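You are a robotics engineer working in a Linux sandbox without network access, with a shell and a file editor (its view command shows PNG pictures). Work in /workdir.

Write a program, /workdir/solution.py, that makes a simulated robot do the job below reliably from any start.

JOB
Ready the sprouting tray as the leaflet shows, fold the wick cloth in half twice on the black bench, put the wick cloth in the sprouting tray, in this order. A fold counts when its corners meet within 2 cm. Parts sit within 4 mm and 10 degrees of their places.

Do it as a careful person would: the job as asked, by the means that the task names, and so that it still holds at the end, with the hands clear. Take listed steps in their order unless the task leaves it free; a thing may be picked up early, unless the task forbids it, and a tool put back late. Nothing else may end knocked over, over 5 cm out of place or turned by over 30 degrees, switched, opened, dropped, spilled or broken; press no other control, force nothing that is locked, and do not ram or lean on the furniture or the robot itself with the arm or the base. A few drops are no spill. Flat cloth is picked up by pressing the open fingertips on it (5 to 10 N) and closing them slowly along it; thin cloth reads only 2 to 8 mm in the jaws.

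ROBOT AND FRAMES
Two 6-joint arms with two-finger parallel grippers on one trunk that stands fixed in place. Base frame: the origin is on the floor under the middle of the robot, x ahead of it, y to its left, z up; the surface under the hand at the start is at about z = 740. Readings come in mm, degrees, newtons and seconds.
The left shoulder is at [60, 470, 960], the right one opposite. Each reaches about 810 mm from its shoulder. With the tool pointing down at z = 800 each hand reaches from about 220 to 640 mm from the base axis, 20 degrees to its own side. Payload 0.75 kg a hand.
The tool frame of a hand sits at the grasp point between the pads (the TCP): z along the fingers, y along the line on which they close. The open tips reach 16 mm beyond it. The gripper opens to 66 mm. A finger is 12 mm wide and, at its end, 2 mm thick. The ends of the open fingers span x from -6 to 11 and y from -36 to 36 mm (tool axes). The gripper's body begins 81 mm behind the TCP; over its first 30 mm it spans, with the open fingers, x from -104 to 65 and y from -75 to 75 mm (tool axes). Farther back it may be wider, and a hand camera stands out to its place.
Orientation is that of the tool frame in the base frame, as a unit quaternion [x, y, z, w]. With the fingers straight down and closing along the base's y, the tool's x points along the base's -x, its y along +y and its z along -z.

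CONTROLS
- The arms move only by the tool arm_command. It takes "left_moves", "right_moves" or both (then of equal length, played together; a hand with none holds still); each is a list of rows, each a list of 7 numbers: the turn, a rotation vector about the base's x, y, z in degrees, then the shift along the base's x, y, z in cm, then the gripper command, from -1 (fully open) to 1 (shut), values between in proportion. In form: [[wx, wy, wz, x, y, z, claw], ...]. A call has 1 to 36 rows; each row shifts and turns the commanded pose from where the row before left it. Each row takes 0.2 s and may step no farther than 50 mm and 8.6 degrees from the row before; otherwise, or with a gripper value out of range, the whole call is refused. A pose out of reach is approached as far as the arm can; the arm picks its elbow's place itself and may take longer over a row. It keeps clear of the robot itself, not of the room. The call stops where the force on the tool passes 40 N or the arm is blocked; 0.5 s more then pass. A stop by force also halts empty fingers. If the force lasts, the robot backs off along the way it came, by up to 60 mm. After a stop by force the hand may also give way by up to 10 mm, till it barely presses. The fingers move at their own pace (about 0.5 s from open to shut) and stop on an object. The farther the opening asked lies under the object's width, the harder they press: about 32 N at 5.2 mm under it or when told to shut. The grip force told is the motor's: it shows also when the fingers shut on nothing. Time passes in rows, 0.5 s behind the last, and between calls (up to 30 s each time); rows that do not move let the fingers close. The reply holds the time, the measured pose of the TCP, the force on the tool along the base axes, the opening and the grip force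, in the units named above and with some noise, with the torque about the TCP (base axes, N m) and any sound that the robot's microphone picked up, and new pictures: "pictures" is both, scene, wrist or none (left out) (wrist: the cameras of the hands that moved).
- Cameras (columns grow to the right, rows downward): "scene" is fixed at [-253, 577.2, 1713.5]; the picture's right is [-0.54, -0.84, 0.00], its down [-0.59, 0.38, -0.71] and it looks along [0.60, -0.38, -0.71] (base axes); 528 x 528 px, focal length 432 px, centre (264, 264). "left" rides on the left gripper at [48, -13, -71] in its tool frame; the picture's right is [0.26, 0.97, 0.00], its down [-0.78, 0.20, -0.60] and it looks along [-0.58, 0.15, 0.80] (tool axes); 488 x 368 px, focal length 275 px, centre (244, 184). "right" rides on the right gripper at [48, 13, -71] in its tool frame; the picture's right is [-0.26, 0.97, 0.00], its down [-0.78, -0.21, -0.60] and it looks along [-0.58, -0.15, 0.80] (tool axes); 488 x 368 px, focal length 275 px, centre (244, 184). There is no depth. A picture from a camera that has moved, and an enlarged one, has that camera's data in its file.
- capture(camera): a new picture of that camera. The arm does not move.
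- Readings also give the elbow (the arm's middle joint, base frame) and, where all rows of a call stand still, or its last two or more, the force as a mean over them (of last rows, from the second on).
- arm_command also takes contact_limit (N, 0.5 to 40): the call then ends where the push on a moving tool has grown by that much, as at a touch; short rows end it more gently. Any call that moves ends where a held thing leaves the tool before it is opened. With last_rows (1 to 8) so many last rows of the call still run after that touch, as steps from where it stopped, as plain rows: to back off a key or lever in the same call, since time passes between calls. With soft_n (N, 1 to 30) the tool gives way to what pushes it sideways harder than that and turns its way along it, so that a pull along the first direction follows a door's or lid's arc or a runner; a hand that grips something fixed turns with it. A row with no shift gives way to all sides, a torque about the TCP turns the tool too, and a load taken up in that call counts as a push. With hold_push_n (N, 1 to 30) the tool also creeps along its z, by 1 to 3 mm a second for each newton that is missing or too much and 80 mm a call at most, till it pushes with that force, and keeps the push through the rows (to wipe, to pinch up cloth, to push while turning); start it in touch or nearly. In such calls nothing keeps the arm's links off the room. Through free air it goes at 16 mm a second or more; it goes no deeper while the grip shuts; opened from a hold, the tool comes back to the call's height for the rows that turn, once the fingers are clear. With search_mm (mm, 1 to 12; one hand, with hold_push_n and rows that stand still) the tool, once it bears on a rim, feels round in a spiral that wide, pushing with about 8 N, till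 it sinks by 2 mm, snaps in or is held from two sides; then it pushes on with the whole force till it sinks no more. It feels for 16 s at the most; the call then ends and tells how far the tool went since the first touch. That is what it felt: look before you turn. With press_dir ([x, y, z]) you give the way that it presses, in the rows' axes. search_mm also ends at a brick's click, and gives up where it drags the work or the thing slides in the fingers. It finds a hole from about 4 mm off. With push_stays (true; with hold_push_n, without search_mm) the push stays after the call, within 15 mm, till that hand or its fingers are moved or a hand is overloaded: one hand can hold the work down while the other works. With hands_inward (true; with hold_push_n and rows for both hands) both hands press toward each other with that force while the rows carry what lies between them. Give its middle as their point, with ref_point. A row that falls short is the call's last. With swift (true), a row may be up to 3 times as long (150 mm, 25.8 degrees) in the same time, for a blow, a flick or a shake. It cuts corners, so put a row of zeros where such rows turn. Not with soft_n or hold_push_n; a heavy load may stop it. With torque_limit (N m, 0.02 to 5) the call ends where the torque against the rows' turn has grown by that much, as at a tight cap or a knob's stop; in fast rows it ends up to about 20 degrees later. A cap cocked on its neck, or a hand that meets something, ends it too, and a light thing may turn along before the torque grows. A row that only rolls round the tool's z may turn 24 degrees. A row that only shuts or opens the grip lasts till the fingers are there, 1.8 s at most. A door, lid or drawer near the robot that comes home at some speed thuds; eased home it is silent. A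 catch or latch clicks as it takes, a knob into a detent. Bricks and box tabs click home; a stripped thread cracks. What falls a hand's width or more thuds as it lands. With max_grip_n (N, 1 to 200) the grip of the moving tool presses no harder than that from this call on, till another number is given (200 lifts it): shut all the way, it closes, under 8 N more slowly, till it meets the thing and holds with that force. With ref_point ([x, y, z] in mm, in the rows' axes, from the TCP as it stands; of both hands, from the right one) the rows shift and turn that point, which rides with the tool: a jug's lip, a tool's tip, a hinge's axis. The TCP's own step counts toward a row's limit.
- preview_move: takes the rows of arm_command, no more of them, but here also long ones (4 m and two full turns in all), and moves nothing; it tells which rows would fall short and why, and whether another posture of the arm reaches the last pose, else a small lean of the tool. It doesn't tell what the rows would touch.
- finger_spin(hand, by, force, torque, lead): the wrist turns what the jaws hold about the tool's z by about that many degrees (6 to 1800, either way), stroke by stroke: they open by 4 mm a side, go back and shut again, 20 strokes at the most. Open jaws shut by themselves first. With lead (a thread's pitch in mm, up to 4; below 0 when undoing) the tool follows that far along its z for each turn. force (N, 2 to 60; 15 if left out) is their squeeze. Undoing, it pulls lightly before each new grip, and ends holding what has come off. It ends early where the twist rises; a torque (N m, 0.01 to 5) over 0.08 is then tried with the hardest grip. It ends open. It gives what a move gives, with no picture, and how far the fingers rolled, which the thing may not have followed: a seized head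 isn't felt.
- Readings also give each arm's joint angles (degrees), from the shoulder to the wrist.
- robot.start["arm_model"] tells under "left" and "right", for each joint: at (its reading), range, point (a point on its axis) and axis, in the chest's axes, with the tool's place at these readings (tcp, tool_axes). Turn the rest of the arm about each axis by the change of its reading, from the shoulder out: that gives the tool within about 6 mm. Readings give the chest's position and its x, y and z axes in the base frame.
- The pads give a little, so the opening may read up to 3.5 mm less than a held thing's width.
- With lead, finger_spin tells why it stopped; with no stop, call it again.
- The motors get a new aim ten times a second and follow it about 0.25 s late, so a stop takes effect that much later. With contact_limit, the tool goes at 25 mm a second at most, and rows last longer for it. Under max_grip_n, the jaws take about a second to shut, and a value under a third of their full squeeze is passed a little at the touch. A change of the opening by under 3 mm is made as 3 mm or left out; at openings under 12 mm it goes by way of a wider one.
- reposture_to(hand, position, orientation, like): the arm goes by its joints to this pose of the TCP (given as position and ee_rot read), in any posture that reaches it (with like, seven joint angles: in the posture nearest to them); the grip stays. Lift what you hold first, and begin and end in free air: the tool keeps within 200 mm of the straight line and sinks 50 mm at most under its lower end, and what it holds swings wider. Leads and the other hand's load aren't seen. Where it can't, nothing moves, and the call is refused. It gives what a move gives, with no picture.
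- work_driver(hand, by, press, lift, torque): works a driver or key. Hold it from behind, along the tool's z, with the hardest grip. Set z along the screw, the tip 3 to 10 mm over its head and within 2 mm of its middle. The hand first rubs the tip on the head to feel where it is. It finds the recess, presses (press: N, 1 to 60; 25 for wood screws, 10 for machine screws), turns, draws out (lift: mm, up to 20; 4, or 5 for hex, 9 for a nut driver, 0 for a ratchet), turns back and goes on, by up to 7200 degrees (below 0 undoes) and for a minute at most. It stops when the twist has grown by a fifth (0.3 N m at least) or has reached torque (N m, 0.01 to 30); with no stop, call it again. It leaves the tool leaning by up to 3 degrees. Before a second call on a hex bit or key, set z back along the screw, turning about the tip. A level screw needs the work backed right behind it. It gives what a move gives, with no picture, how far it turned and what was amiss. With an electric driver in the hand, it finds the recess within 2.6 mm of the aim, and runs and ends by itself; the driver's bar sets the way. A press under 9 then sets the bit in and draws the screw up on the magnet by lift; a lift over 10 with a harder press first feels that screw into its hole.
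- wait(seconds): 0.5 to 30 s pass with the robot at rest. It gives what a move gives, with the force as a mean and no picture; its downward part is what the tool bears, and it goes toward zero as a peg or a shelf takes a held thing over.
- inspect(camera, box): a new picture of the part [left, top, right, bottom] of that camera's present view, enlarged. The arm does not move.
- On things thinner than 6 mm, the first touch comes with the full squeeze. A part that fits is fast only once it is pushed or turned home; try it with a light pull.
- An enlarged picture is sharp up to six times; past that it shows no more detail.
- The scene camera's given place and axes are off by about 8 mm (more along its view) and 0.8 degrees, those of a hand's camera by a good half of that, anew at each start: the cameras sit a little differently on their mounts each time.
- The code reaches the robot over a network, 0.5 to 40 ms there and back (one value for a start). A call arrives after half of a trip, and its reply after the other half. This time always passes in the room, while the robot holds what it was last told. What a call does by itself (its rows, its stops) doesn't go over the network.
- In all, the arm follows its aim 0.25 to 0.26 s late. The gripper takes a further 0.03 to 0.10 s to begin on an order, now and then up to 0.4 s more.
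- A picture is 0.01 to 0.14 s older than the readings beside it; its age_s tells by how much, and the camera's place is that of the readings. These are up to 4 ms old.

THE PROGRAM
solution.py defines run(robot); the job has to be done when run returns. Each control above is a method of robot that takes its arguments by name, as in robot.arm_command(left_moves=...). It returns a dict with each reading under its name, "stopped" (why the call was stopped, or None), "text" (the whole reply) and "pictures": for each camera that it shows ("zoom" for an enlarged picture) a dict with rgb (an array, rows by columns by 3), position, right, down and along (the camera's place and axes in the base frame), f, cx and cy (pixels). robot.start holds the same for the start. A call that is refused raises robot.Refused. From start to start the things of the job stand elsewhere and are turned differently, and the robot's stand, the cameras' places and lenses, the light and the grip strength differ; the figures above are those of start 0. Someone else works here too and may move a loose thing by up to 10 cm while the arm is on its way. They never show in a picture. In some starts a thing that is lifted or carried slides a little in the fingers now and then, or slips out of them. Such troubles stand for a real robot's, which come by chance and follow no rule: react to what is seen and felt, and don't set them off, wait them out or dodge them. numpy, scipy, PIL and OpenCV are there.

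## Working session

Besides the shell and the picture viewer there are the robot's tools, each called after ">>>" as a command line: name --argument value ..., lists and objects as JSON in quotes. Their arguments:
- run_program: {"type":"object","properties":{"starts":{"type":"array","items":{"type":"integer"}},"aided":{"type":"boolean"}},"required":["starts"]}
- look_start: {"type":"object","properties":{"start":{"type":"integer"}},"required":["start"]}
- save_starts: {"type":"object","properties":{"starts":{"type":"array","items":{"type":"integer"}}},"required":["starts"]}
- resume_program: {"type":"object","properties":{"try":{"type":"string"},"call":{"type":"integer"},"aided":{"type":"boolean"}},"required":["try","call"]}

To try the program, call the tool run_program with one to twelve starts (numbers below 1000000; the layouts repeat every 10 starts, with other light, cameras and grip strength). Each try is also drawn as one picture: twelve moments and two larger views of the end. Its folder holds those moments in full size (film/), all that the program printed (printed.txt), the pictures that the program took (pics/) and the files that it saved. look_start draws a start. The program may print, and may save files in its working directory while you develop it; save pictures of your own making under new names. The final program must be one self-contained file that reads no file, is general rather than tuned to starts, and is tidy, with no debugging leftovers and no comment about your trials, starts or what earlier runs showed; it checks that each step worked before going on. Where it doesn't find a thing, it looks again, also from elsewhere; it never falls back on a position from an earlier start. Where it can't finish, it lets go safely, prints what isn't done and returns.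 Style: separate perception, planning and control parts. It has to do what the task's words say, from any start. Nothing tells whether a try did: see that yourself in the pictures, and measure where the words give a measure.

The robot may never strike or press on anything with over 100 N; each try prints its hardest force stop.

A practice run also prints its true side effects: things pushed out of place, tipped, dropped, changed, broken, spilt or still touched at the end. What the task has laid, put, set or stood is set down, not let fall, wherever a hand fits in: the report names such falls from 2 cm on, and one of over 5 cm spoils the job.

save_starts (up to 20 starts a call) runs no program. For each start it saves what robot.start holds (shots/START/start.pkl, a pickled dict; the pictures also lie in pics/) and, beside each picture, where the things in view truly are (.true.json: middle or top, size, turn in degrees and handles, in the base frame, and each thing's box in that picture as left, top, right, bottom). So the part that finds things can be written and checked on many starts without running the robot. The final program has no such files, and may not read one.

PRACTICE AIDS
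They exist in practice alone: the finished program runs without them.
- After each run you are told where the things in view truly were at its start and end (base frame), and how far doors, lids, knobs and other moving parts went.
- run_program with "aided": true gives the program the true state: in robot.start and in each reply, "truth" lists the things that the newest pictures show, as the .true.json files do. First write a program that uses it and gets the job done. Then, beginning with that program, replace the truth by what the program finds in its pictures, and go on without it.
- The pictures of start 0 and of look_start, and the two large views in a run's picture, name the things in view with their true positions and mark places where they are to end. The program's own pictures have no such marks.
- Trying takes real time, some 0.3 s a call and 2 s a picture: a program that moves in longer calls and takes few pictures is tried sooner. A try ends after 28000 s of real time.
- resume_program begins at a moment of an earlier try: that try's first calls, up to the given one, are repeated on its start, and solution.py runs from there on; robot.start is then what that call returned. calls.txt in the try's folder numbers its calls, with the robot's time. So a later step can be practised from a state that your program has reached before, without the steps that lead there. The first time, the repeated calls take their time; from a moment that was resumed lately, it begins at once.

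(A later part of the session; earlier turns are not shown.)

```bash
cd /workdir && wc -l src/*.py && cat src/80_cloth.py
```

```text
   109 src/00_geometry.py
   137 src/10_model.py
   328 src/20_vision.py
   204 src/30_things.py
   135 src/40_cloth.py
   230 src/50_control.py
    89 src/60_plan.py
   334 src/70_parts.py
   477 src/80_cloth.py
   115 src/90_run.py
  2158 total
# ============================================================================
# The job: folding the cloth and laying it in the tray
# ============================================================================

PINCH_OPENING = 46.0
PINCH_PUSH = 8.0
FOLD_PUSH = 15.0        # on four layers, which then do not slide on each other
SLIDE_PUSH = 8.0
CREASE_PULL = 10.0      # how much farther apart the hands are sent than they pinched, to keep the crease taut
HOLDS_CLOTH = 0.5       # the least opening of jaws with cloth in them
OVERHANG = 24.0         # of the cloth over the bench's edge, where the fingers can take it by its faces
FLAP_LEAN = 40.0


def check_cloth_held(hands):
    if any(hand.opening < HOLDS_CLOTH for hand in hands):
        raise Dropped("the wick cloth slipped out of the fingers")


def move_cloth(body, routes, taut=True):
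    """Move the hands that hold the cloth, and make sure that they got there with it."""
    stopped = body.move(routes, STEADY, pressing=taut)
    note("moved", *(difference(hand.pose, poses[-1]) for hand, poses in routes.items()))
    check_cloth_held(routes)
    if stopped:
        raise Trouble(f"a hand with the wick cloth was stopped ({stopped})")


def find_bench_edge(hand):
    """The x of the bench's edge next to the robot."""
    for x, y in ((310, 200), (260, 300), (380, 240)):
        hand.move(*over(hand, aimed([x, hand.sign * y, 900.0], -90.0 * hand.sign, 0.0)))
        edge = sight_bench_edge(hand.look(), [x - 25.0, hand.sign * (y - 20.0)], 45.0, 60.0)
        if edge is not None:
            return edge
    raise Trouble("the bench's edge was not found")


def find_open_cloth(body, cloth):
    """Each hand looks at the cloth from over its own side of it. Returns the cloth and the hands' pictures."""
    hands = list(body.hands.values())
    elsewhere = [[-90, 0, 0], [90, 90, 0], [0, -180, 0]]
    for hand in hands:
        hand.aperture = PINCH_OPENING
    for _ in range(6):
        lookouts = {hand: cloth.pose @ aimed([0.0, hand.sign * (OPEN[1] / 2 + 25), 190.0], -90.0 * hand.sign, 0.0)
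                    for hand in hands}
        body.move({hand: over(hand, within_reach(hand, pose)) for hand, pose in lookouts.items()})
        pictures = {hand: hand.look() for hand in hands}
        found, share = sight_cloth(list(pictures.values()), cloth, 130.0, 45.0)
        note("cloth", found.middle, yaw_of(found.pose), share)
        if share > 0.75:
            near = np.abs(difference(found.pose, cloth.pose) / [25, 25, 25, 10, 10, 10]).max() < 1.0
            cloth = Cloth(level_frame(found.middle, (yaw_of(found.pose) + 45.0) % 90.0 - 45.0), OPEN)
            if near:
                return cloth, pictures
        elif elsewhere:
            cloth = Cloth(shifted(cloth.pose, elsewhere.pop(0)), OPEN)
        else:
            break
    raise Trouble("the wick cloth was not found lying flat")


def corner_place(picture, corner, span):
    """Where a corner is by this picture, else where it is believed to be."""
    place = sight_corner(picture, corner, span)
    note("  corner", corner[:3, 3], place)
    return corner[:3, 3] if place is None else place


def side_grip(hand, cloth, picture):
    """The pose in which a hand pinches the middle of the edge on its own side."""
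    cloth, _ = sight_cloth([picture], cloth, 20.0, 4.0)
    near, far = (corner_place(picture, cloth.corner(along, hand.sign), 18.0) for along in (-1, 1))
    inward = heading(azimuth_of(far - near) - 90.0 * hand.sign)
    hem = sight_hem(picture, (near + far) / 2, inward, 14.0)
    note("  hem", hem)
    return eased(hand, aimed(hem + 10.0 * inward + UP, azimuth_of(inward), 0.0), -inward, 20.0)


def hover(body, cloth, grips):
    """Bring the hands over their grips. Returns their pictures from there, or None if the cloth has been moved."""
    body.move({hand: [shifted(pose, UP * 40)] for hand, pose in grips.items()})
    pictures = [hand.look() for hand in grips]
    note("in place", outline_share(pictures, cloth))
    return pictures if outline_share(pictures, cloth) > 0.5 else None


def pinch_up(body, grips, push):
    """Pinch the flat cloth with each hand in its pose. Returns whether they all have it."""
    body.move({hand: [shifted(pose, UP * 12)] for hand, pose in grips.items()}, SLOW)
    for hand, pose in grips.items():
        hand.settle(shifted(pose, UP * 10), level=1.5, height=4.0)
    body.move({hand: [pose] for hand, pose in grips.items()}, SLOW)
    note("down", *(difference(hand.pose, pose)[:3] for hand, pose in grips.items()))
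    body.pinch(list(grips), push)
    note("pinched", *((difference(hand.pose, pose)[:3], hand.opening) for hand, pose in grips.items()))
    if any(hand.opening < HOLDS_CLOTH for hand in grips):
        let_go(body, list(grips))
        return False
    return True


def let_go(body, hands, rise=70.0):
    body.set_openings({hand: 24.0 for hand in hands})
    body.move({hand: [within_reach(hand, shifted(hand.pose, UP * rise))] for hand in hands}, 2 * SLOW)


def find_folded_cloth(body, cloth):
    """The right hand looks for the folded cloth from over where it should be, then from elsewhere."""
    left, right = body.hands.values()
    for hand in (left, right):
        hand.aperture, hand.model.rise = FULL_OPENING, 0.0
    height = 90.0 + 0.55 * cloth.size[0]
    for span, azimuth, back, up in ((45, 10, 70, height), (130, 45, 130, 290), (130, 90, 150, 260), (130, 0, 60, 290)):
        lookout = within_reach(right, aimed(cloth.middle - back * heading(azimuth) + up * UP, azimuth, 0.0))
        body.move({left: over(left, rest_pose(left)), right: over(right, lookout, 860.0)})
        picture = right.look()
        found, share = sight_cloth([picture], cloth, span, 12.0 + span / 4)
        note("folded", found.middle, yaw_of(found.pose), share)
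        if share > 0.65:
            return by_far_end(picture, found) if cloth.size == HALVED else found
    raise Trouble("the wick cloth was not found lying neatly folded")


def crease_pose(hand, crease, length, roll):
    """The hand at its end of the crease, whose frame lies at the right end, with the fingers rolled toward the hems."""
    end = aimed([0.0, length * (hand.sign > 0), 0.0], -90.0 * hand.sign, 0.0)
    return eased(hand, crease @ leaned(end, [0.0, -roll, 0.0]), [0, hand.sign, 0], 20.0)


def press_on_cloth(hand, pose):
    """Set the open fingertips on the cloth from above, and lean on it till the hand's load is taken away."""
    hand.move(pose, speed=SLOW)
    hand.load = -SLIDE_PUSH
    hand.body.follow({hand: [hand.pose] * 2}, pressing=True)
    note("pressed", difference(hand.pose, pose), hand.force)


def swing_halved(body, pivot, length):
    """The right hand keeps its pinch while the left one presses on the other end and draws it to the bench's edge.

    They draw apart a little on the way, so that the crease ends up straight.
    """
    left, right = body.hands.values()
    touch = aimed([58.0, length - 55.0, 3.0], -90.0, 0.0)
    stages = np.linspace(0, 1, 7)
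    creases = [level_frame(pivot + [22 * (done ** 2 - 1), 9 * (1 - done), 0], 20 + 67 * done) for done in stages]
    left.set_opening(24.0)
    left.move(backed(left.pose, 30.0), shifted(creases[0] @ touch, UP * 35), speed=FAST, opening=PINCH_OPENING)
    press_on_cloth(left, creases[0] @ touch)
    routes = {left: [], right: []}
    for crease, done in zip(creases[1:], stages[1:]):
        apart = crease[:3, 1] * done
        routes[left].append(within_reach(left, shifted(crease @ touch, 5.0 * apart)))
        routes[right].append(crease_pose(right, shifted(crease, UP * (21.5 - 9 * done) - 7.0 * apart), length, 40 - 24 * done))
    body.move(routes, STEADY, pressing=True)
    note("swung", right.tip, left.tip, carry(creases[-1] @ touch, FINGERTIP), left.force)
    note("film", (500, -20, 770))
    left.load = 0.0
    right.set_opening(24.0)
    body.move({left: [backed(left.pose, 50.0)], right: [backed(right.pose, 50.0)]}, 2 * SLOW)


def fold_first(body, cloth, corner):
    """Lift the cloth by the middles of two edges, so that its halves hang together, and lay it down doubled.

    The fingers roll as it is laid, or the lower half would come out short. It is then swung round on the bench till
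    the crease is on the right and two of its corners are at the given place. Returns where it should lie.
    """
    left, right = hands = list(body.hands.values())
    for _ in range(4):
        cloth, pictures = find_open_cloth(body, cloth)
        grips = {hand: side_grip(hand, cloth, picture) for hand, picture in pictures.items()}
        if hover(body, cloth, grips) and pinch_up(body, grips, PINCH_PUSH):
            break
    else:
        raise Trouble("the wick cloth could not be pinched up")
    length, yaw = np.linalg.norm(left.tip - right.tip) + CREASE_PULL, azimuth_of(left.tip - right.tip) - 90.0
    pivot = np.array([corner[0] + length - 7.0, corner[1] - 145.0, CLOTH_Z])

    def holding(hand, offset, turn, roll):
        return crease_pose(hand, level_frame(pivot + offset, turn), length, roll)

    lifting = [(right.tip - pivot + UP * 60, yaw, 0), ([50, 45, 160], 10, 30), ([120, 58, 155], 20, 62)]
    laying = [([106, 53, 128], 20, 62), ([62, 38, 85], 20, 62), ([18, 22, 45], 20, 55), ([-22, 9, 22], 20, 40)]
    for path in (lifting, laying):
        move_cloth(body, {hand: [holding(hand, *stage) for stage in path] for hand in hands})
        note("film", (500, -20, 770))
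    swing_halved(body, pivot, length)
    return Cloth(level_frame(pivot + [12.0 - length / 2, 68.0, 0.0], -3.0), HALVED)


def slide_cloth(hand, corner, goal, bench_edge):
    """Press the open fingertips on the folded cloth, and slide its near left corner from one frame to another."""
    touch = level_frame([0, 0, 0], 45.0) @ aimed([max(OVERHANG, bench_edge - corner[0, 3]) + 30.0, -52.0, 3.0], 0.0, 0.0)
    start, end = (eased(hand, pose @ touch, (pose @ touch)[:3, 0], 25.0) for pose in (corner, goal))
    hand.aperture = PINCH_OPENING
    hand.move(*over(hand, shifted(start, UP * 35), 820.0))
    press_on_cloth(hand, start)
    end = shifted(end, goal[:3, :3] @ corner[:3, :3].T @ (hand.tip - carry(start, FINGERTIP)) * [1, 1, 0])
    hand.move(end, speed=12.0, pressing=True)
    note("slid", difference(hand.pose, end), hand.force)
    lag = (carry(end, FINGERTIP) - hand.tip) * [1, 1, 0]
    if abs(lag[0]) > 2.0:
        hand.move(shifted(end, lag), speed=SLOW, pressing=True)
        note("slid", difference(hand.pose, end), hand.force)
    hand.body.follow({hand: [hand.pose] * 2}, pressing=True)
    hand.load = 0.0
    hand.shift(UP * 30, SLOW)


def flap_pose(hand, point, spin, lean=FLAP_LEAN, tilt=0.0):
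    """The hand reaches in from its side of the cloth, rolled about its own axis by the spin."""
    return eased(hand, leaned(aimed(point, hand.sign * spin, tilt), [-hand.sign * lean, 0, 0]), [-1, 0, 0], 5.0)


def feel_bench(body, poses):
    """Each leaning hand touches the bench under its pose with its lower fingertip, which shows how high it truly is."""
    def clearance(hand, pose):
        return min(carry(pose, FINGERTIP + [0.0, sign * (hand.aperture / 2 + 1.5), 0.0])[2] for sign in (1, -1)) - BENCH_Z

    body.move({hand: [shifted(pose, -UP * (clearance(hand, pose) + 5.0))] for hand, pose in poses.items()}, SLOW,
              pressing=True)
    for hand in poses:
        hand.load = -5.0
    note("  touch", *((clearance(hand, hand.pose), hand.force[2]) for hand in poses))
    body.follow({hand: [hand.pose] * 2 for hand in poses}, pressing=True)
    note("  touch", *((clearance(hand, hand.pose), hand.force[2]) for hand in poses))
    for hand in poses:
        hand.load = 0.0
        hand.model.rise -= clearance(hand, hand.pose)


def measure_overhang(body, cloth, bench_edge):
    """Each hand looks at its near corner from close by. Returns where each corner is and how far it overhangs."""
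    corners = {hand: cloth.corner(-1, hand.sign) for hand in body.hands.values()}
    routes = {}
    for hand, corner in corners.items():
        hand.aperture = 52.0
        beside = [bench_edge + 24.0, corner[1, 3] + hand.sign * 20.0, BENCH_Z + 38.0]
        routes[hand] = over(hand, flap_pose(hand, beside, 0.0), 850.0)
        routes[hand][1] = shifted(routes[hand][1], [0, hand.sign * 110.0, 0])
    body.move(routes)
    feel_bench(body, {hand: route[-1] for hand, route in routes.items()})
    body.move({hand: [shifted(hand.pose, UP * 15), flap_pose(hand, corner[:3, 3] + [16.0, hand.sign * 30.0, 48.0], 0.0)]
               for hand, corner in corners.items()}, STEADY)
    places, overhangs = {}, {}
    for hand, corner in corners.items():
        picture = hand.look()
        place = sight_corner(picture, corner, 24.0)
        if place is not None:
            edge = sight_bench_edge(picture, [bench_edge - 4.0, place[1] + hand.sign * 25.0], 22.0, 36.0) or bench_edge
            side = sight_hem(picture, np.array([edge + 18.0, place[1], CLOTH_Z]), heading(-90.0 * hand.sign), 16.0)
            places[hand], overhangs[hand] = np.r_[place[0], side[1:]], edge - place[0]
            note("  overhang", hand.side, place, edge, side, overhangs[hand])
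    return places, overhangs


def edge_grip(hand, place, overhang):
    """The pose from which a hand closes on an overhanging corner.

    The lower finger goes as deep as the corner droops, and as near to the bench's edge as its taper lets it.
    The left hand's corner is one of loose layers; the right hand's is on a crease.
    """
    bite, depth = (26.0, 15.5) if hand.sign > 0 else (22.0, 14.5)
    depth += np.clip(overhang - OVERHANG, -4.0, 7.0)
    point = [place[0] + overhang - 1.17 * depth + 6.0, place[1] - hand.sign * bite, BENCH_Z + 19.0 - depth]
    for lean, tilt in ((42.0, 3.0), (42.0, 0.0), (42.0, -3.0), (42.0, -6.0), (36.0, -8.0)):
        pose = flap_pose(hand, point, 0.0, lean, tilt)
        if hand.can_follow(shifted(pose, [-11.0, hand.sign * 30.0, -3.0])):
            break
    note("  lean", lean, tilt)
    return pose


def take_overhang(body, places, overhangs):
    """Each hand takes its overhanging corner by the faces. Returns whether they all have it."""
    grips = {hand: edge_grip(hand, place, overhangs[hand]) for hand, place in places.items()}

    def go(speed, *offsets, **options):
        body.move({hand: [shifted(pose, [-back, hand.sign * out, up]) for back, out, up in offsets]
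                   for hand, pose in grips.items()}, speed, **options)

    go(1.5 * SLOW, (9, 30, 32), (9, 30, 2))
    go(SLOW, (7, 2, 0), (0, 0, 0), pressing=True)
    note("at", *(difference(hand.pose, pose)[:3] for hand, pose in grips.items()), look=grips)
    touching = {hand: hand.pose for hand in grips}
    body.move({hand: [shifted(pose, [0, hand.sign * 10.0, 0])] for hand, pose in touching.items()}, 4.0, opening=16.0)
    note("half", *(difference(hand.pose, pose)[:3] for hand, pose in grips.items()), look=grips)
    body.move({hand: [shifted(pose, [5, hand.sign, 3])] for hand, pose in touching.items()}, 4.0)
    note("in", *(difference(hand.pose, pose)[:3] for hand, pose in grips.items()), look=grips)
    body.set_openings({hand: SHUT for hand in grips})
    note("closed", *((hand.tip, hand.opening) for hand, pose in grips.items()), look=grips)
    if all(hand.opening > 2 * HOLDS_CLOTH for hand in grips):
        return True
    body.set_openings({hand: 40.0 for hand in grips})
    go(1.5 * SLOW, (9, 34, 2), (9, 34, 60))
    return False


def evened_corner(cloth, left, right):
    """Where the near left corner has to go for both corners to overhang alike, given their overhangs now.

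    A cloth that is drawn sideways by one end turns about a point near its other end.
    """
    turn = np.clip(azimuth_of([HALVED[1], right - left + 3.0]), -4.0, 4.0)
    left += np.radians(turn) * HALVED[1] / 2
    return shifted(turned(cloth.corner(-1, 1), UP * turn, carry(cloth.pose, [100.0, 0.0, 0.0])), [left - OVERHANG, 0, 0])


def take_at_edge(body, cloth, bench_edge, side):
    """Slide the halved cloth till its near end overhangs the bench's edge, and take it there by its corners.

    side is the y to which its left side is brought if it has to go far. Returns the cloth and the corners' places.
    """
    left, right = body.hands.values()
    leeway = 11.0
    for _ in range(7):
        cloth = find_folded_cloth(body, cloth)
        corner, goal = cloth.corner(-1, 1), level_frame([bench_edge - OVERHANG, side, CLOTH_Z], -47.0)
        by_length = bench_edge - corner[0, 3]
        note("by length", by_length)
        if np.all(np.abs(difference(corner, goal)[[0, 1, 5]]) < [leeway, 45.0, 11.0]):
            places, overhangs = measure_overhang(body, cloth, bench_edge)
            if len(places) == 2:
                if overhangs[left] > 27.0:      # it droops by now, and may be longer than it looks
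                    overhangs[left] = max(overhangs[left], by_length)
                if 18.0 < overhangs[left] < 31.0 and 14.0 < overhangs[right] < 38.0:
                    if take_overhang(body, places, overhangs):
                        return cloth, places
                    continue
                leeway, goal = 22.0, evened_corner(cloth, overhangs[left], overhangs[right])
            rest(left)
        slide_cloth(right, corner, goal, bench_edge)
        cloth = Cloth(goal @ inverse(cloth.corner(-1, 1)) @ cloth.pose, cloth.size)
    raise Trouble("the wick cloth could not be taken at the bench's edge")


def turn_flap(body, cloth, corners):
    """Carry the held end of the halved cloth over onto its other end and let it go. Returns that end's corners.

    The flap is laid a little long, because it creeps back when the cloth is drawn into the tray.
    """
    left, right = hands = list(body.hands.values())
    along, across = cloth.pose[:3, :2].T
    starts = {hand: hand.tip for hand in hands}
    far = {hand: corners[hand] + along * HALVED[0] for hand in hands}
    beyond, aside = {left: 2.0, right: 5.0}, {left: -3.0, right: 12.0}

    def swung(hand, angle):
        forward = (far[hand] + corners[hand] - 2 * starts[hand]) @ along + beyond[hand]
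        travel = forward * along + (far[hand] - corners[hand]) @ across * across
        travel[2] = BENCH_Z + 23.0 - starts[hand][2]
        slack = min(angle / 30.0, 1.0) * aside[hand] * across
        point = starts[hand] + slack + travel * (1 - np.cos(np.radians(angle))) / 2
        spin = np.interp(angle, (0, 90, 130, 160, 180), (0, 85, 138, 150, 153))
        lean = np.interp(angle, (0, 60, 95, 130, 180), (FLAP_LEAN, 62, 62, FLAP_LEAN, 46))
        return flap_pose(hand, point + UP * 110 * np.sin(np.radians(angle)), spin, lean)

    move_cloth(body, {hand: [swung(hand, angle) for angle in (2, *range(15, 130, 15), 130)] for hand in hands})
    drift = np.zeros(3)
    for hand in hands:
        corner = level_frame(far[hand] + drift, yaw_of(cloth.corner(1, hand.sign)))
        seen = corner_place(hand.look(), corner, 25.0)
        far[hand], drift = seen, seen - far[hand]
    move_cloth(body, {hand: [swung(hand, angle) for angle in (145, 162, 171, 180)] for hand in hands})
    note("landed", *((hand.tip, carry(swung(hand, 180), FINGERTIP)) for hand in hands), look=hands)
    body.set_openings({hand: 14.0 for hand in hands})
    note("opened", *(hand.tip for hand in hands), look=hands)
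    body.move({hand: [shifted(backed(hand.pose, 32.0), [0, hand.sign * 6.0, 0])] for hand in hands}, SLOW, opening=40.0)
    note("backed", *(hand.tip for hand in hands), look=hands)
    body.move({hand: [shifted(hand.pose, [-15, 0, 70]), shifted(hand.pose, [-70, hand.sign * 90, 120])]
               for hand in hands})
    return far


def fold_second(body, cloth, bench_edge, side):
    """Take the halved cloth's near end at the bench's edge and turn it over. Returns the quartered cloth."""
    cloth, corners = take_at_edge(body, cloth, bench_edge, side)
    middle = np.mean(list(turn_flap(body, cloth, corners).values()), 0) - cloth.pose[:3, 0] * QUARTERED[0] / 2
    return Cloth(level_frame(middle, yaw_of(cloth.pose)), QUARTERED)


def basin_of(tray):
    return tray.pose @ level_frame([-131.5, 0.0, 4.0], 0.0)


def fold_grip(hand, cloth, fold):
    """The pose in which a hand pinches the quartered cloth's fold: one fingertip beside it, the other on the layers."""
    azimuth = yaw_of(cloth.pose) - 90.0
    toward = heading(azimuth + 180.0 * (abs(wrap(azimuth - bearing(hand, fold))) < 90.0))
    return eased(hand, aimed(fold + 2.0 * UP, azimuth, 0.0), toward, 20.0)


def pinch_fold(hand, cloth, bite):
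    """Pinch the quartered cloth at the middle of its fold, that deep. Returns whether the hand has it."""
    along = cloth.pose[:3, 0]
    fold = carry(cloth.pose, [-QUARTERED[0] / 2, -12.0, 0.0])
    hand.aperture = PINCH_OPENING
    pictures = hover(hand.body, cloth, {hand: fold_grip(hand, cloth, fold)})
    if pictures is None:
        return False
    fold = sight_hem(pictures[0], fold, along, 16.0) + (bite - PINCH_OPENING / 2) * along
    note("  fold", fold)
    return pinch_up(hand.body, {hand: fold_grip(hand, cloth, fold)}, FOLD_PUSH)


def draw_into_basin(hand, basin, tray_moved):
    """Draw the cloth by its fold over the left rim into the basin, but not into a tray that has been moved."""
    start, gate = carry(inverse(basin), hand.tip), np.array([6.0, 165.0])

    def drawing(x, y, height):
        return eased(hand, basin @ aimed([x, y, height], 0.0, 0.0), [-1, -0.5, 0])

    if start[1] > 230.0:
        move_cloth(hand.body, {hand: [shifted(hand.pose, [0, -6, 8]), drawing(*(0.55 * start[:2] + 0.45 * gate), 24),
                                      drawing(*gate, 58)]}, taut=False)
        note("gate", hand.tip, look=[hand])
    if tray_moved():
        hand.shift([0.0, 30.0, CLOTH_Z + 6.0 - hand.tip[2]])
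        return
    route = [drawing(gate[0], y, height) for y, height in ((130, 60), (80, 58), (20, 32), (-25, 12)) if y < start[1] - 10]
    move_cloth(hand.body, {hand: [shifted(hand.pose, UP * 5), *route, drawing(gate[0], -60.0, 7.0)]}, taut=False)


def put_in_tray(body, cloth, tray, watch):
    """Pinch the quartered cloth by its fold, lay it in the tray's basin and see that it lies there."""
    hand = body.hands["right"]
    for attempt in range(6):
        cloth = find_folded_cloth(body, cloth)
        if watch.tray_moved():
            watch.find_tray(hand)
            continue
        miss = carry(inverse(basin_of(tray)), cloth.middle)[:2]
        note("laid", miss, yaw_of(cloth.pose) - yaw_of(basin_of(tray)))
        if np.abs(miss).max() < 40.0:
            return
        if pinch_fold(hand, cloth, 23.0 + 1.5 * attempt):
            note("held", hand.tip, look=[hand])
            with suppress(Dropped):
                draw_into_basin(hand, basin_of(tray), watch.tray_moved)
            trailing = unit(hand.pose[:3, 1] * [1, 1, 0])
            cloth = Cloth(level_frame(np.r_[hand.tip[:2], CLOTH_Z] + 55.0 * trailing, azimuth_of(trailing)), QUARTERED)
            hand.set_opening(40.0, 3)
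            hand.shift(UP * 70.0, 2 * SLOW)
    raise Trouble("the wick cloth does not lie within the tray")


class Watch:
    """Keeps the fixed camera on the tray while the hands are busy elsewhere."""

    def __init__(self, body, tray):
        self.body, self.tray = body, tray
        self.seen = np.uint8(0)
        self.alarm = False
        self.reset()

    def reset(self):
        self.tray_moved()
        self.alarm = False

    def tray_moved(self):
        """Whether the tray's green has shown up, since the last reset, where it had not been."""
        picture = Picture(self.body.call("capture", camera="scene")["pictures"]["scene"])
        green = colour_mask(picture, "green").astype(np.uint8)
        note("new green", covered_area(picture, green > self.seen, basin_of(self.tray)[:3, 3], 210.0))
        self.alarm |= covered_area(picture, green > self.seen, basin_of(self.tray)[:3, 3], 210.0) > 2000.0
        self.seen = self.seen | cv2.dilate(green, np.ones((5, 5)))
        return self.alarm

    def find_tray(self, hand):
        search(hand, self.tray)
        rest(hand)
        self.reset()
```

```bash
cd /workdir && cat src/40_cloth.py && cat src/90_run.py && cat dev/cfg.py dev/debug.py
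```

```text
# ============================================================================
# Perception: the cloth and the bench's edge
# ============================================================================

CLOTH_Z = BENCH_Z + 1.5
OPEN, HALVED, QUARTERED = (304.0, 304.0), (300.0, 146.0), (146.0, 146.0)


@dataclass
class Cloth:
    """The cloth's outline: a rectangle about the origin of a level frame."""
    pose: np.ndarray
    size: tuple

    @property
    def middle(self):
        return self.pose[:3, 3]

    def corner(self, along, across):
        """The frame of a corner, given by two signs; its x axis points into the cloth."""
        place = [along * self.size[0] / 2, across * self.size[1] / 2, 0.0]
        return self.pose @ level_frame(place, azimuth_of([-along, -across]))

    def outline(self):
        """Points on the outline, and the direction into the cloth at each."""
        points, inward = [], []
        for axis in (0, 1):
            out, along = np.eye(3)[axis], np.eye(3)[1 - axis]
            count = int(self.size[1 - axis] / 18)
            steps = np.linspace(-1, 1, count)[:, None] * (self.size[1 - axis] / 2 - 12) * along
            for sign in (1, -1):
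                points.append(steps + sign * out * self.size[axis] / 2)
                inward.append(np.tile(-sign * out, (count, 1)))
        return np.vstack(points), np.vstack(inward)


def match_outline(pictures, outline, pose, span, turn, gap):
    """Shift and turn an outline till it is bright inside and dark outside, a gap from it.

    Returns its pose, and for each of its points in how many pictures it was in view and was so.
    """
    points, inward = outline
    step = gap * 0.7
    shifts = grid(span * heading(0), span * heading(90), step)
    count = int(np.ceil(np.radians(turn) * np.abs(points).max() / step))
    lights = [cv2.GaussianBlur(colour_features(picture.rgb)[..., 2], (0, 0), 1.0) for picture in pictures]
    trials = []
    for yaw in np.linspace(-turn, turn, 2 * count + 1):
        trial = pose @ level_frame([0, 0, 0], yaw)
        inner, outer = (carry(trial, points + sign * gap * inward) + shifts[:, None] for sign in (1, -1))
        score = seen = matched = 0
        for picture, light in zip(pictures, lights):
            a, b = picture.project(inner), picture.project(outer)
            shown = picture.shows(a) & picture.shows(b)
            contrast = picture.lookup(light, a) - picture.lookup(light, b) - 0.09
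            score = score + (np.clip(contrast, -0.09, 0.12) * shown).sum(1)
            seen, matched = seen + shown, matched + (shown & (contrast > 0))
        best = score.argmax()
        trials.append((score[best], shifted(trial, shifts[best]), seen[best], matched[best]))
    return max(trials, key=lambda trial: trial[0])[1:]


def sight_cloth(pictures, cloth, span, turn):
    """The cloth near where it is believed to be, and the share of its outline that lies as it should."""
    outline = cloth.outline()
    pose, _, _ = match_outline(pictures, outline, cloth.pose, span, turn, 13.0)
    pose, _, _ = match_outline(pictures, outline, pose, 14.0, 5.0, 4.0)
    _, seen, matched = match_outline(pictures, outline, pose, 0.0, 0.0, 12.0)
    sides = sum(matched[outline[1] @ heading(azimuth) > 0.9].sum() >= 2 for azimuth in (0, 90, 180, 270))
    return Cloth(pose, cloth.size), float(matched.sum() / seen.sum()) if sides >= 3 else 0.0


def outline_share(pictures, cloth):
    """The share of the cloth's outline that the pictures show where it is believed to be."""
    _, seen, matched = match_outline(list(pictures), cloth.outline(), cloth.pose, 0.0, 0.0, 12.0)
    return float(matched.sum() / max(seen.sum(), 1))


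def trace_hem(picture, start, along, inward, reach):
    """The line of the cloth's edge over 32 mm from a point near it: a point on it and its direction, or None."""
    steps, offsets = np.arange(4.0, 37.0, 2.0), np.arange(-reach, reach, 0.25)
    pixels = picture.project(start + steps[:, None, None] * along + offsets[:, None] * inward)
    light = picture.sample(pixels).mean(-1)
    slopes = gaussian_filter1d(light, 3.0, axis=1, order=1) * picture.shows(pixels)
    best = slopes.argmax(1)
    clear = (slopes.max(1) > 0.008 * light.max(1)) & (best > 0) & (best < len(offsets) - 1)
    if clear.sum() < 6:
        return None
    slope, offset = theilslopes(offsets[best][clear], steps[clear], method="joint")[:2]
    if np.sum(clear & (np.abs(offsets[best] - offset - slope * steps) < 1.5)) < 6:
        return None
    return start + offset * inward, along + slope * inward


def sight_corner(picture, corner, span):
    """Where a corner of the cloth is, given its believed frame; None if it is not seen."""
    legs, steps = np.array([heading(45), heading(-45)]), np.arange(4.0, 44.0, 2.0)
    outline = ((legs[:, None] * steps[:, None]).reshape(-1, 3), np.repeat(legs[::-1], len(steps), 0))
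    pose, _, _ = match_outline([picture], outline, corner, span, 14.0, 2.5)
    legs = legs @ pose[:3, :3].T
    hems = [trace_hem(picture, pose[:3, 3], along, inward, 8.0) for along, inward in (legs, legs[::-1])]
    if hems[0] is None or hems[1] is None:
        return None
    (first, one_way), (second, other_way) = hems
    return first + one_way * np.cross(second - first, other_way)[2] / np.cross(one_way, other_way)[2]


def sight_hem(picture, point, inward, span):
    """Where the cloth's edge passes the point, else the point itself."""
    along = np.cross(UP, inward)
    hem = trace_hem(picture, point - 20.0 * along, along, inward, span)
    return point if hem is None else hem[0] + 20.0 * hem[1]


def by_far_end(picture, cloth):
    """The cloth, placed along its length by its far end; the near one looks short where it droops."""
    along = cloth.pose[:3, 0]
    ends = carry(cloth.pose, [[cloth.size[0] / 2, across, 0.0] for across in (25.0, 35.0, 45.0)])
    shift = np.median([(sight_hem(picture, end, -along, 22.0) - end) @ along for end in ends])
    note("  far end", shift)
    return Cloth(shifted(cloth.pose, shift * along), cloth.size)


def sight_bench_edge(picture, point, span, length):
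    """The x at which the bench's top ends toward the robot, within a span of the point; None if it is not seen."""
    offsets = np.arange(span, -span, -0.5)
    lines = np.linspace(-length / 2, length / 2, 15)[:, None, None] * heading(90) + offsets[:, None] * heading(0)
    pixels = picture.project(np.r_[point[:2], BENCH_Z] + lines)
    shown = cv2.erode(picture.shows(pixels).astype(np.uint8), np.ones((1, 13))) > 0
    slopes = gaussian_filter1d(colour_features(picture.sample(pixels)), 2.0, axis=1, order=1)
    strength = np.linalg.norm((slopes * shown[..., None]).sum(0), axis=-1) / np.maximum(shown.sum(0), 6)
    peaks = (strength > max(0.012, 0.3 * strength.max())) & (strength > np.roll(strength, -1))
    return float(point[0] + offsets[peaks.argmax()]) if peaks.any() else None


# ============================================================================
# The job: its steps in their order
# ============================================================================

HANDOVER = level_frame([388.0, -30.0, BENCH_Z], 0.0)      # where both hands reach the rack


def note(*words, look=()): pass
class Job:
    def __init__(self, robot):
        self.body = Body(robot)
        self.left, self.right = self.body.hands["left"], self.body.hands["right"]
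        self.tray, self.rack = empty_tray(), full_rack()
        self.cloth = Cloth(level_frame([480.0, -50.0, CLOTH_Z], 0.0), OPEN)
        self.rack_home = self.mismatch = self.bench_edge = self.watch = None

    def steps(self):
        return [("find the tray and its parts", self.survey),
                ("bring the socket block within reach", self.fetch_rack),
                ("seat the right drip feeder", lambda: self.fit(3, 4, 0.0)),
                ("seat the left drip feeder", lambda: self.fit(4, 0, 0.0)),
                ("seat the dial thermometer", lambda: self.fit(0, 1, 42.0)),
                ("seat the moisture meter", lambda: self.fit(1, 3, -42.0)),
                ("seat the name stake", lambda: self.fit(2, 2, 0.0)),
                ("make room for folding", self.park_rack),
                ("fold the wick cloth once", self.fold_once),
                ("fold the wick cloth again", self.fold_again),
                ("put the wick cloth in the tray", self.put_away),
                ("put the socket block back", self.return_rack)]

    def survey(self):
        start = self.body.robot.start
        for hand in self.body.hands.values():
            hand.model.mount, _ = find_camera_mount(start["pictures"][hand.side], stated_tool(start, hand.side),
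                                                    hand.opening)
        calibrate(self.body, {self.left: self.rack, self.right: self.tray})

    def fetch_rack(self):
        origin = move_rack(self.left, self.rack, HANDOVER)
        self.rack_home = origin if self.rack_home is None else self.rack_home
        rest(self.left)
        by_left = self.rack.pose[:3, 3]
        self.mismatch = by_left - search(self.right, self.rack).pose[:3, 3]

    def fit(self, slot, socket, turn):
        task = (self.right, self.rack, self.rack.sockets[slot], self.tray, self.tray.sockets[socket], turn)
        try:
            fit_part(*task)
        except OutOfReach:
            rest(self.right)
            self.fetch_rack()
            fit_part(*task)

    def fold_side(self):
        """The y of the halved cloth's left side that leaves the right hand room beside the tray's parts."""
        feeder = (self.tray.pose @ self.tray.sockets[0].seat)[1, 3]
        return float(np.clip(feeder + 190.0 + HALVED[1], 45.0, 90.0))

    def clear_rack_away(self):
        """The left hand takes the rack from the cloth. Returns by how much the hands differed on where it stood."""
        rest(self.right)
        by_right = self.rack.pose[:3, 3]
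        return move_rack(self.left, self.rack, level_frame([520.0, self.fold_side() + 255.0, BENCH_Z], 0.0))[:3, 3] - by_right

    def park_rack(self):
        try:
            mismatch = self.clear_rack_away()
        except OutOfReach:
            rest(self.left)
            move_rack(self.right, self.rack, shifted(HANDOVER, -self.mismatch * [1, 1, 0]))
            mismatch = self.clear_rack_away()
        left_change, right_change = align_arms(self.body, HANDOVER[:3, 3], (self.mismatch, mismatch))
        self.rack.pose, self.rack_home = left_change @ self.rack.pose, left_change @ self.rack_home
        self.tray.pose = right_change @ self.tray.pose
        self.watch = Watch(self.body, self.tray)

    def fold_once(self):
        self.bench_edge = find_bench_edge(self.left)
        note("bench edge", self.bench_edge)
        self.cloth = fold_first(self.body, self.cloth, (self.bench_edge - OVERHANG, self.fold_side()))

    def fold_again(self):
        self.cloth = fold_second(self.body, self.cloth, self.bench_edge, self.fold_side())

    def put_away(self):
        put_in_tray(self.body, self.cloth, self.tray, self.watch)

    def return_rack(self):
        rest(self.right)
        move_rack(self.left, self.rack, self.rack_home)

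    def clear_hands(self):
        """Set down what is still held, and take the hands away."""
        hands = list(self.body.hands.values())
        for hand in hands:
            hand.load = 0.0
            if hand.aperture == SHUT and hand.opening >= HOLDS_CLOTH:
                hand.shift(UP * min(BENCH_Z + 12.0 - hand.tip[2], 0.0), SLOW, contact_limit=12.0)
        holding = {hand: min(hand.opening + 16.0, FULL_OPENING) for hand in hands if hand.aperture == SHUT}
        if holding:
            self.body.set_openings(holding, 2)
        self.body.move({hand: [raised(hand, hand.pose, TRAVEL_Z)] for hand in hands})


def run(robot):
    job = Job(robot)
    steps = job.steps()
    try:
        while steps:
            steps[0][1]()
            steps.pop(0)
    except (Trouble, robot.Refused) as trouble:
        print(f"Stopped: {trouble}.\nNot done: {'; '.join(name for name, _ in steps)}.")
    finally:
        job.clear_hands()
import os
def queued():
    n=int(max(os.listdir('/workdir/runs'))[:3]); return QUEUE[max(0,min(len(QUEUE)-1,n-Q0))]
RESUME=None; PLAN=[]; FILM=True


# ---- development harness
import pickle, traceback, io, sys, time
np.set_printoptions(precision=1, suppress=True, linewidth=200)
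LOG=[]; STATE={}
def note(*words,look=()):
    for hand in look: hand.look()
    if words[0]=='film':
        if FILM:
            r=STATE['robot']; p=Picture(r.start['pictures']['scene']); X=np.array(words[1] if len(words)>1 else (420,-50,770),float); c=p.project(X); h=230*p.scale_at(X)
            r.inspect(camera='scene',box=[int(c[0]-h),int(c[1]-h),int(c[0]+h),int(c[1]+h)])
        return
    with open('notes.txt','a') as f:
        f.write('[%d %.0fs] '%(len(LOG)-1+STATE.get('base',0),STATE.get('t',0))+' '.join(('%.2f'%w if isinstance(w,(float,np.floating)) else str(w)) for w in words)+'\n')
def truth(name):
    return STATE.get('truth',{}).get(name)
class Logged:
    def __init__(s,r):
        s._r=r; s.start=r.start; s.Refused=r.Refused; LOG.append(('start',{},r.start))
    def __getattr__(s,n):
        def f(**k):
            o=getattr(s._r,n)(**k); LOG.append((n,k,o)); STATE['t']=o.get('time_s',STATE.get('t',0))
            if o.get('stopped'): note('   stop:',o['stopped'][:110])
            for l in o['text'].split('\n'):
                if 'sound' in l or 'heard' in l or 'short' in l: note('   text:',l[:160])
            for t in o.get('truth',[]): STATE.setdefault('truth',{})[t['name']+(' top' if 'top' in t else '')]=t
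            for t in o.get('truth',[]):
                if t['name']=='wick cloth' and o.get('pictures'):
                    c=np.array(t['own_corners']); line='   TRUE %s top %d open %.2f spread %.0f'%(str(c.astype(int).tolist()).replace(' ',''),t['top_z'],t['lies_open'],np.linalg.norm(c[:,None,:2]-c[:,:2],axis=-1).max())
                    if line!=STATE.get('line'): STATE['line']=line; note(line)
            return o
        return f
def _flat(x,memo):
    if id(x) in memo: return memo[id(x)]
    if isinstance(x,Logged): return None
    if type(x).__name__ in('Job','Body','Hand','ArmModel','Holder','Socket','Cloth','Watch'):
        d=memo[id(x)]={'__class__':type(x).__name__}
        d.update({k:_flat(v,memo) for k,v in vars(x).items() if k!='body' or type(x).__name__!='Holder'}); return d
    if isinstance(x,(list,tuple)): return [_flat(v,memo) for v in x]
    if isinstance(x,dict): return {k:_flat(v,memo) for k,v in x.items()}
    return x if isinstance(x,(np.ndarray,float,int,str,bool,np.generic)) else None
def _restore(x,d,seen):
    if id(x) in seen: return
    seen.add(id(x))
    for k,v in d.items():
        if k=='__class__' or v is None: continue
        if k=='watch':
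            w=x.watch=Watch.__new__(Watch); w.body,w.tray,w.seen,w.alarm=x.body,x.tray,v['seen'],False; continue
        cur=getattr(x,k,None)
        if isinstance(v,dict) and '__class__' in v and k!='cloth':
            if cur is None: cur=globals()[v['__class__']].__new__(globals()[v['__class__']]); setattr(x,k,cur)
            _restore(cur,v,seen)
        elif k=='sockets':
            for a,b in zip(cur,v): a.filled=b['filled']
        elif k=='cloth': x.cloth=Cloth(v['pose'],tuple(v['size']))
        elif k=='hands':
            for n in v: _restore(cur[n],v[n],seen)
        else: setattr(x,k,v)
def run(robot):
    robot=STATE['robot']=Logged(robot)
    try:
        if RESUME:
            now=robot.start
            first,base,saved=pickle.load(open('/workdir/runs/%s/ck_%s.pkl'%RESUME,'rb'))
            robot.start=first; job=Job(robot); _restore(job,saved,set()); STATE['base']=base
            LOG[0]=('start',{},first)
            if globals().get('ADHOC'):
                for h in job.body.hands.values(): h.strain=np.zeros(6); h.slack=np.zeros(6); h.sag=np.zeros(6); h.read(now); h.aperture=SHUT if h.opening<8 else h.opening
            if job.watch is None and job.bench_edge: job.watch=Watch(job.body,job.tray)
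        else: job=Job(robot); first=robot.start
        steps=dict(zip('survey fetch feeder1 feeder2 red purple stake park first second put return'.split(),[s for _,s in job.steps()]))
        for name in PLAN or list(steps):
            note('==',name)
            steps[name]() if name in steps else globals()[name](job)
            note('film'); pickle.dump((first,len(LOG)-1+STATE.get('base',0),_flat(job,{})),open('ck_%s.pkl'%name,'wb'))
            note('== done',name,{h.side:h.model.errors for h in job.body.hands.values()} if name=='survey' else '')
        if not PLAN: job.clear_hands()
    except Exception: print(traceback.format_exc()[-900:])
    finally: pickle.dump(LOG,open('log.pkl','wb'))

import os
def queued():
    n=int(max(os.listdir('/workdir/runs'))[:3]); return QUEUE[max(0,min(len(QUEUE)-1,n-Q0))]
```

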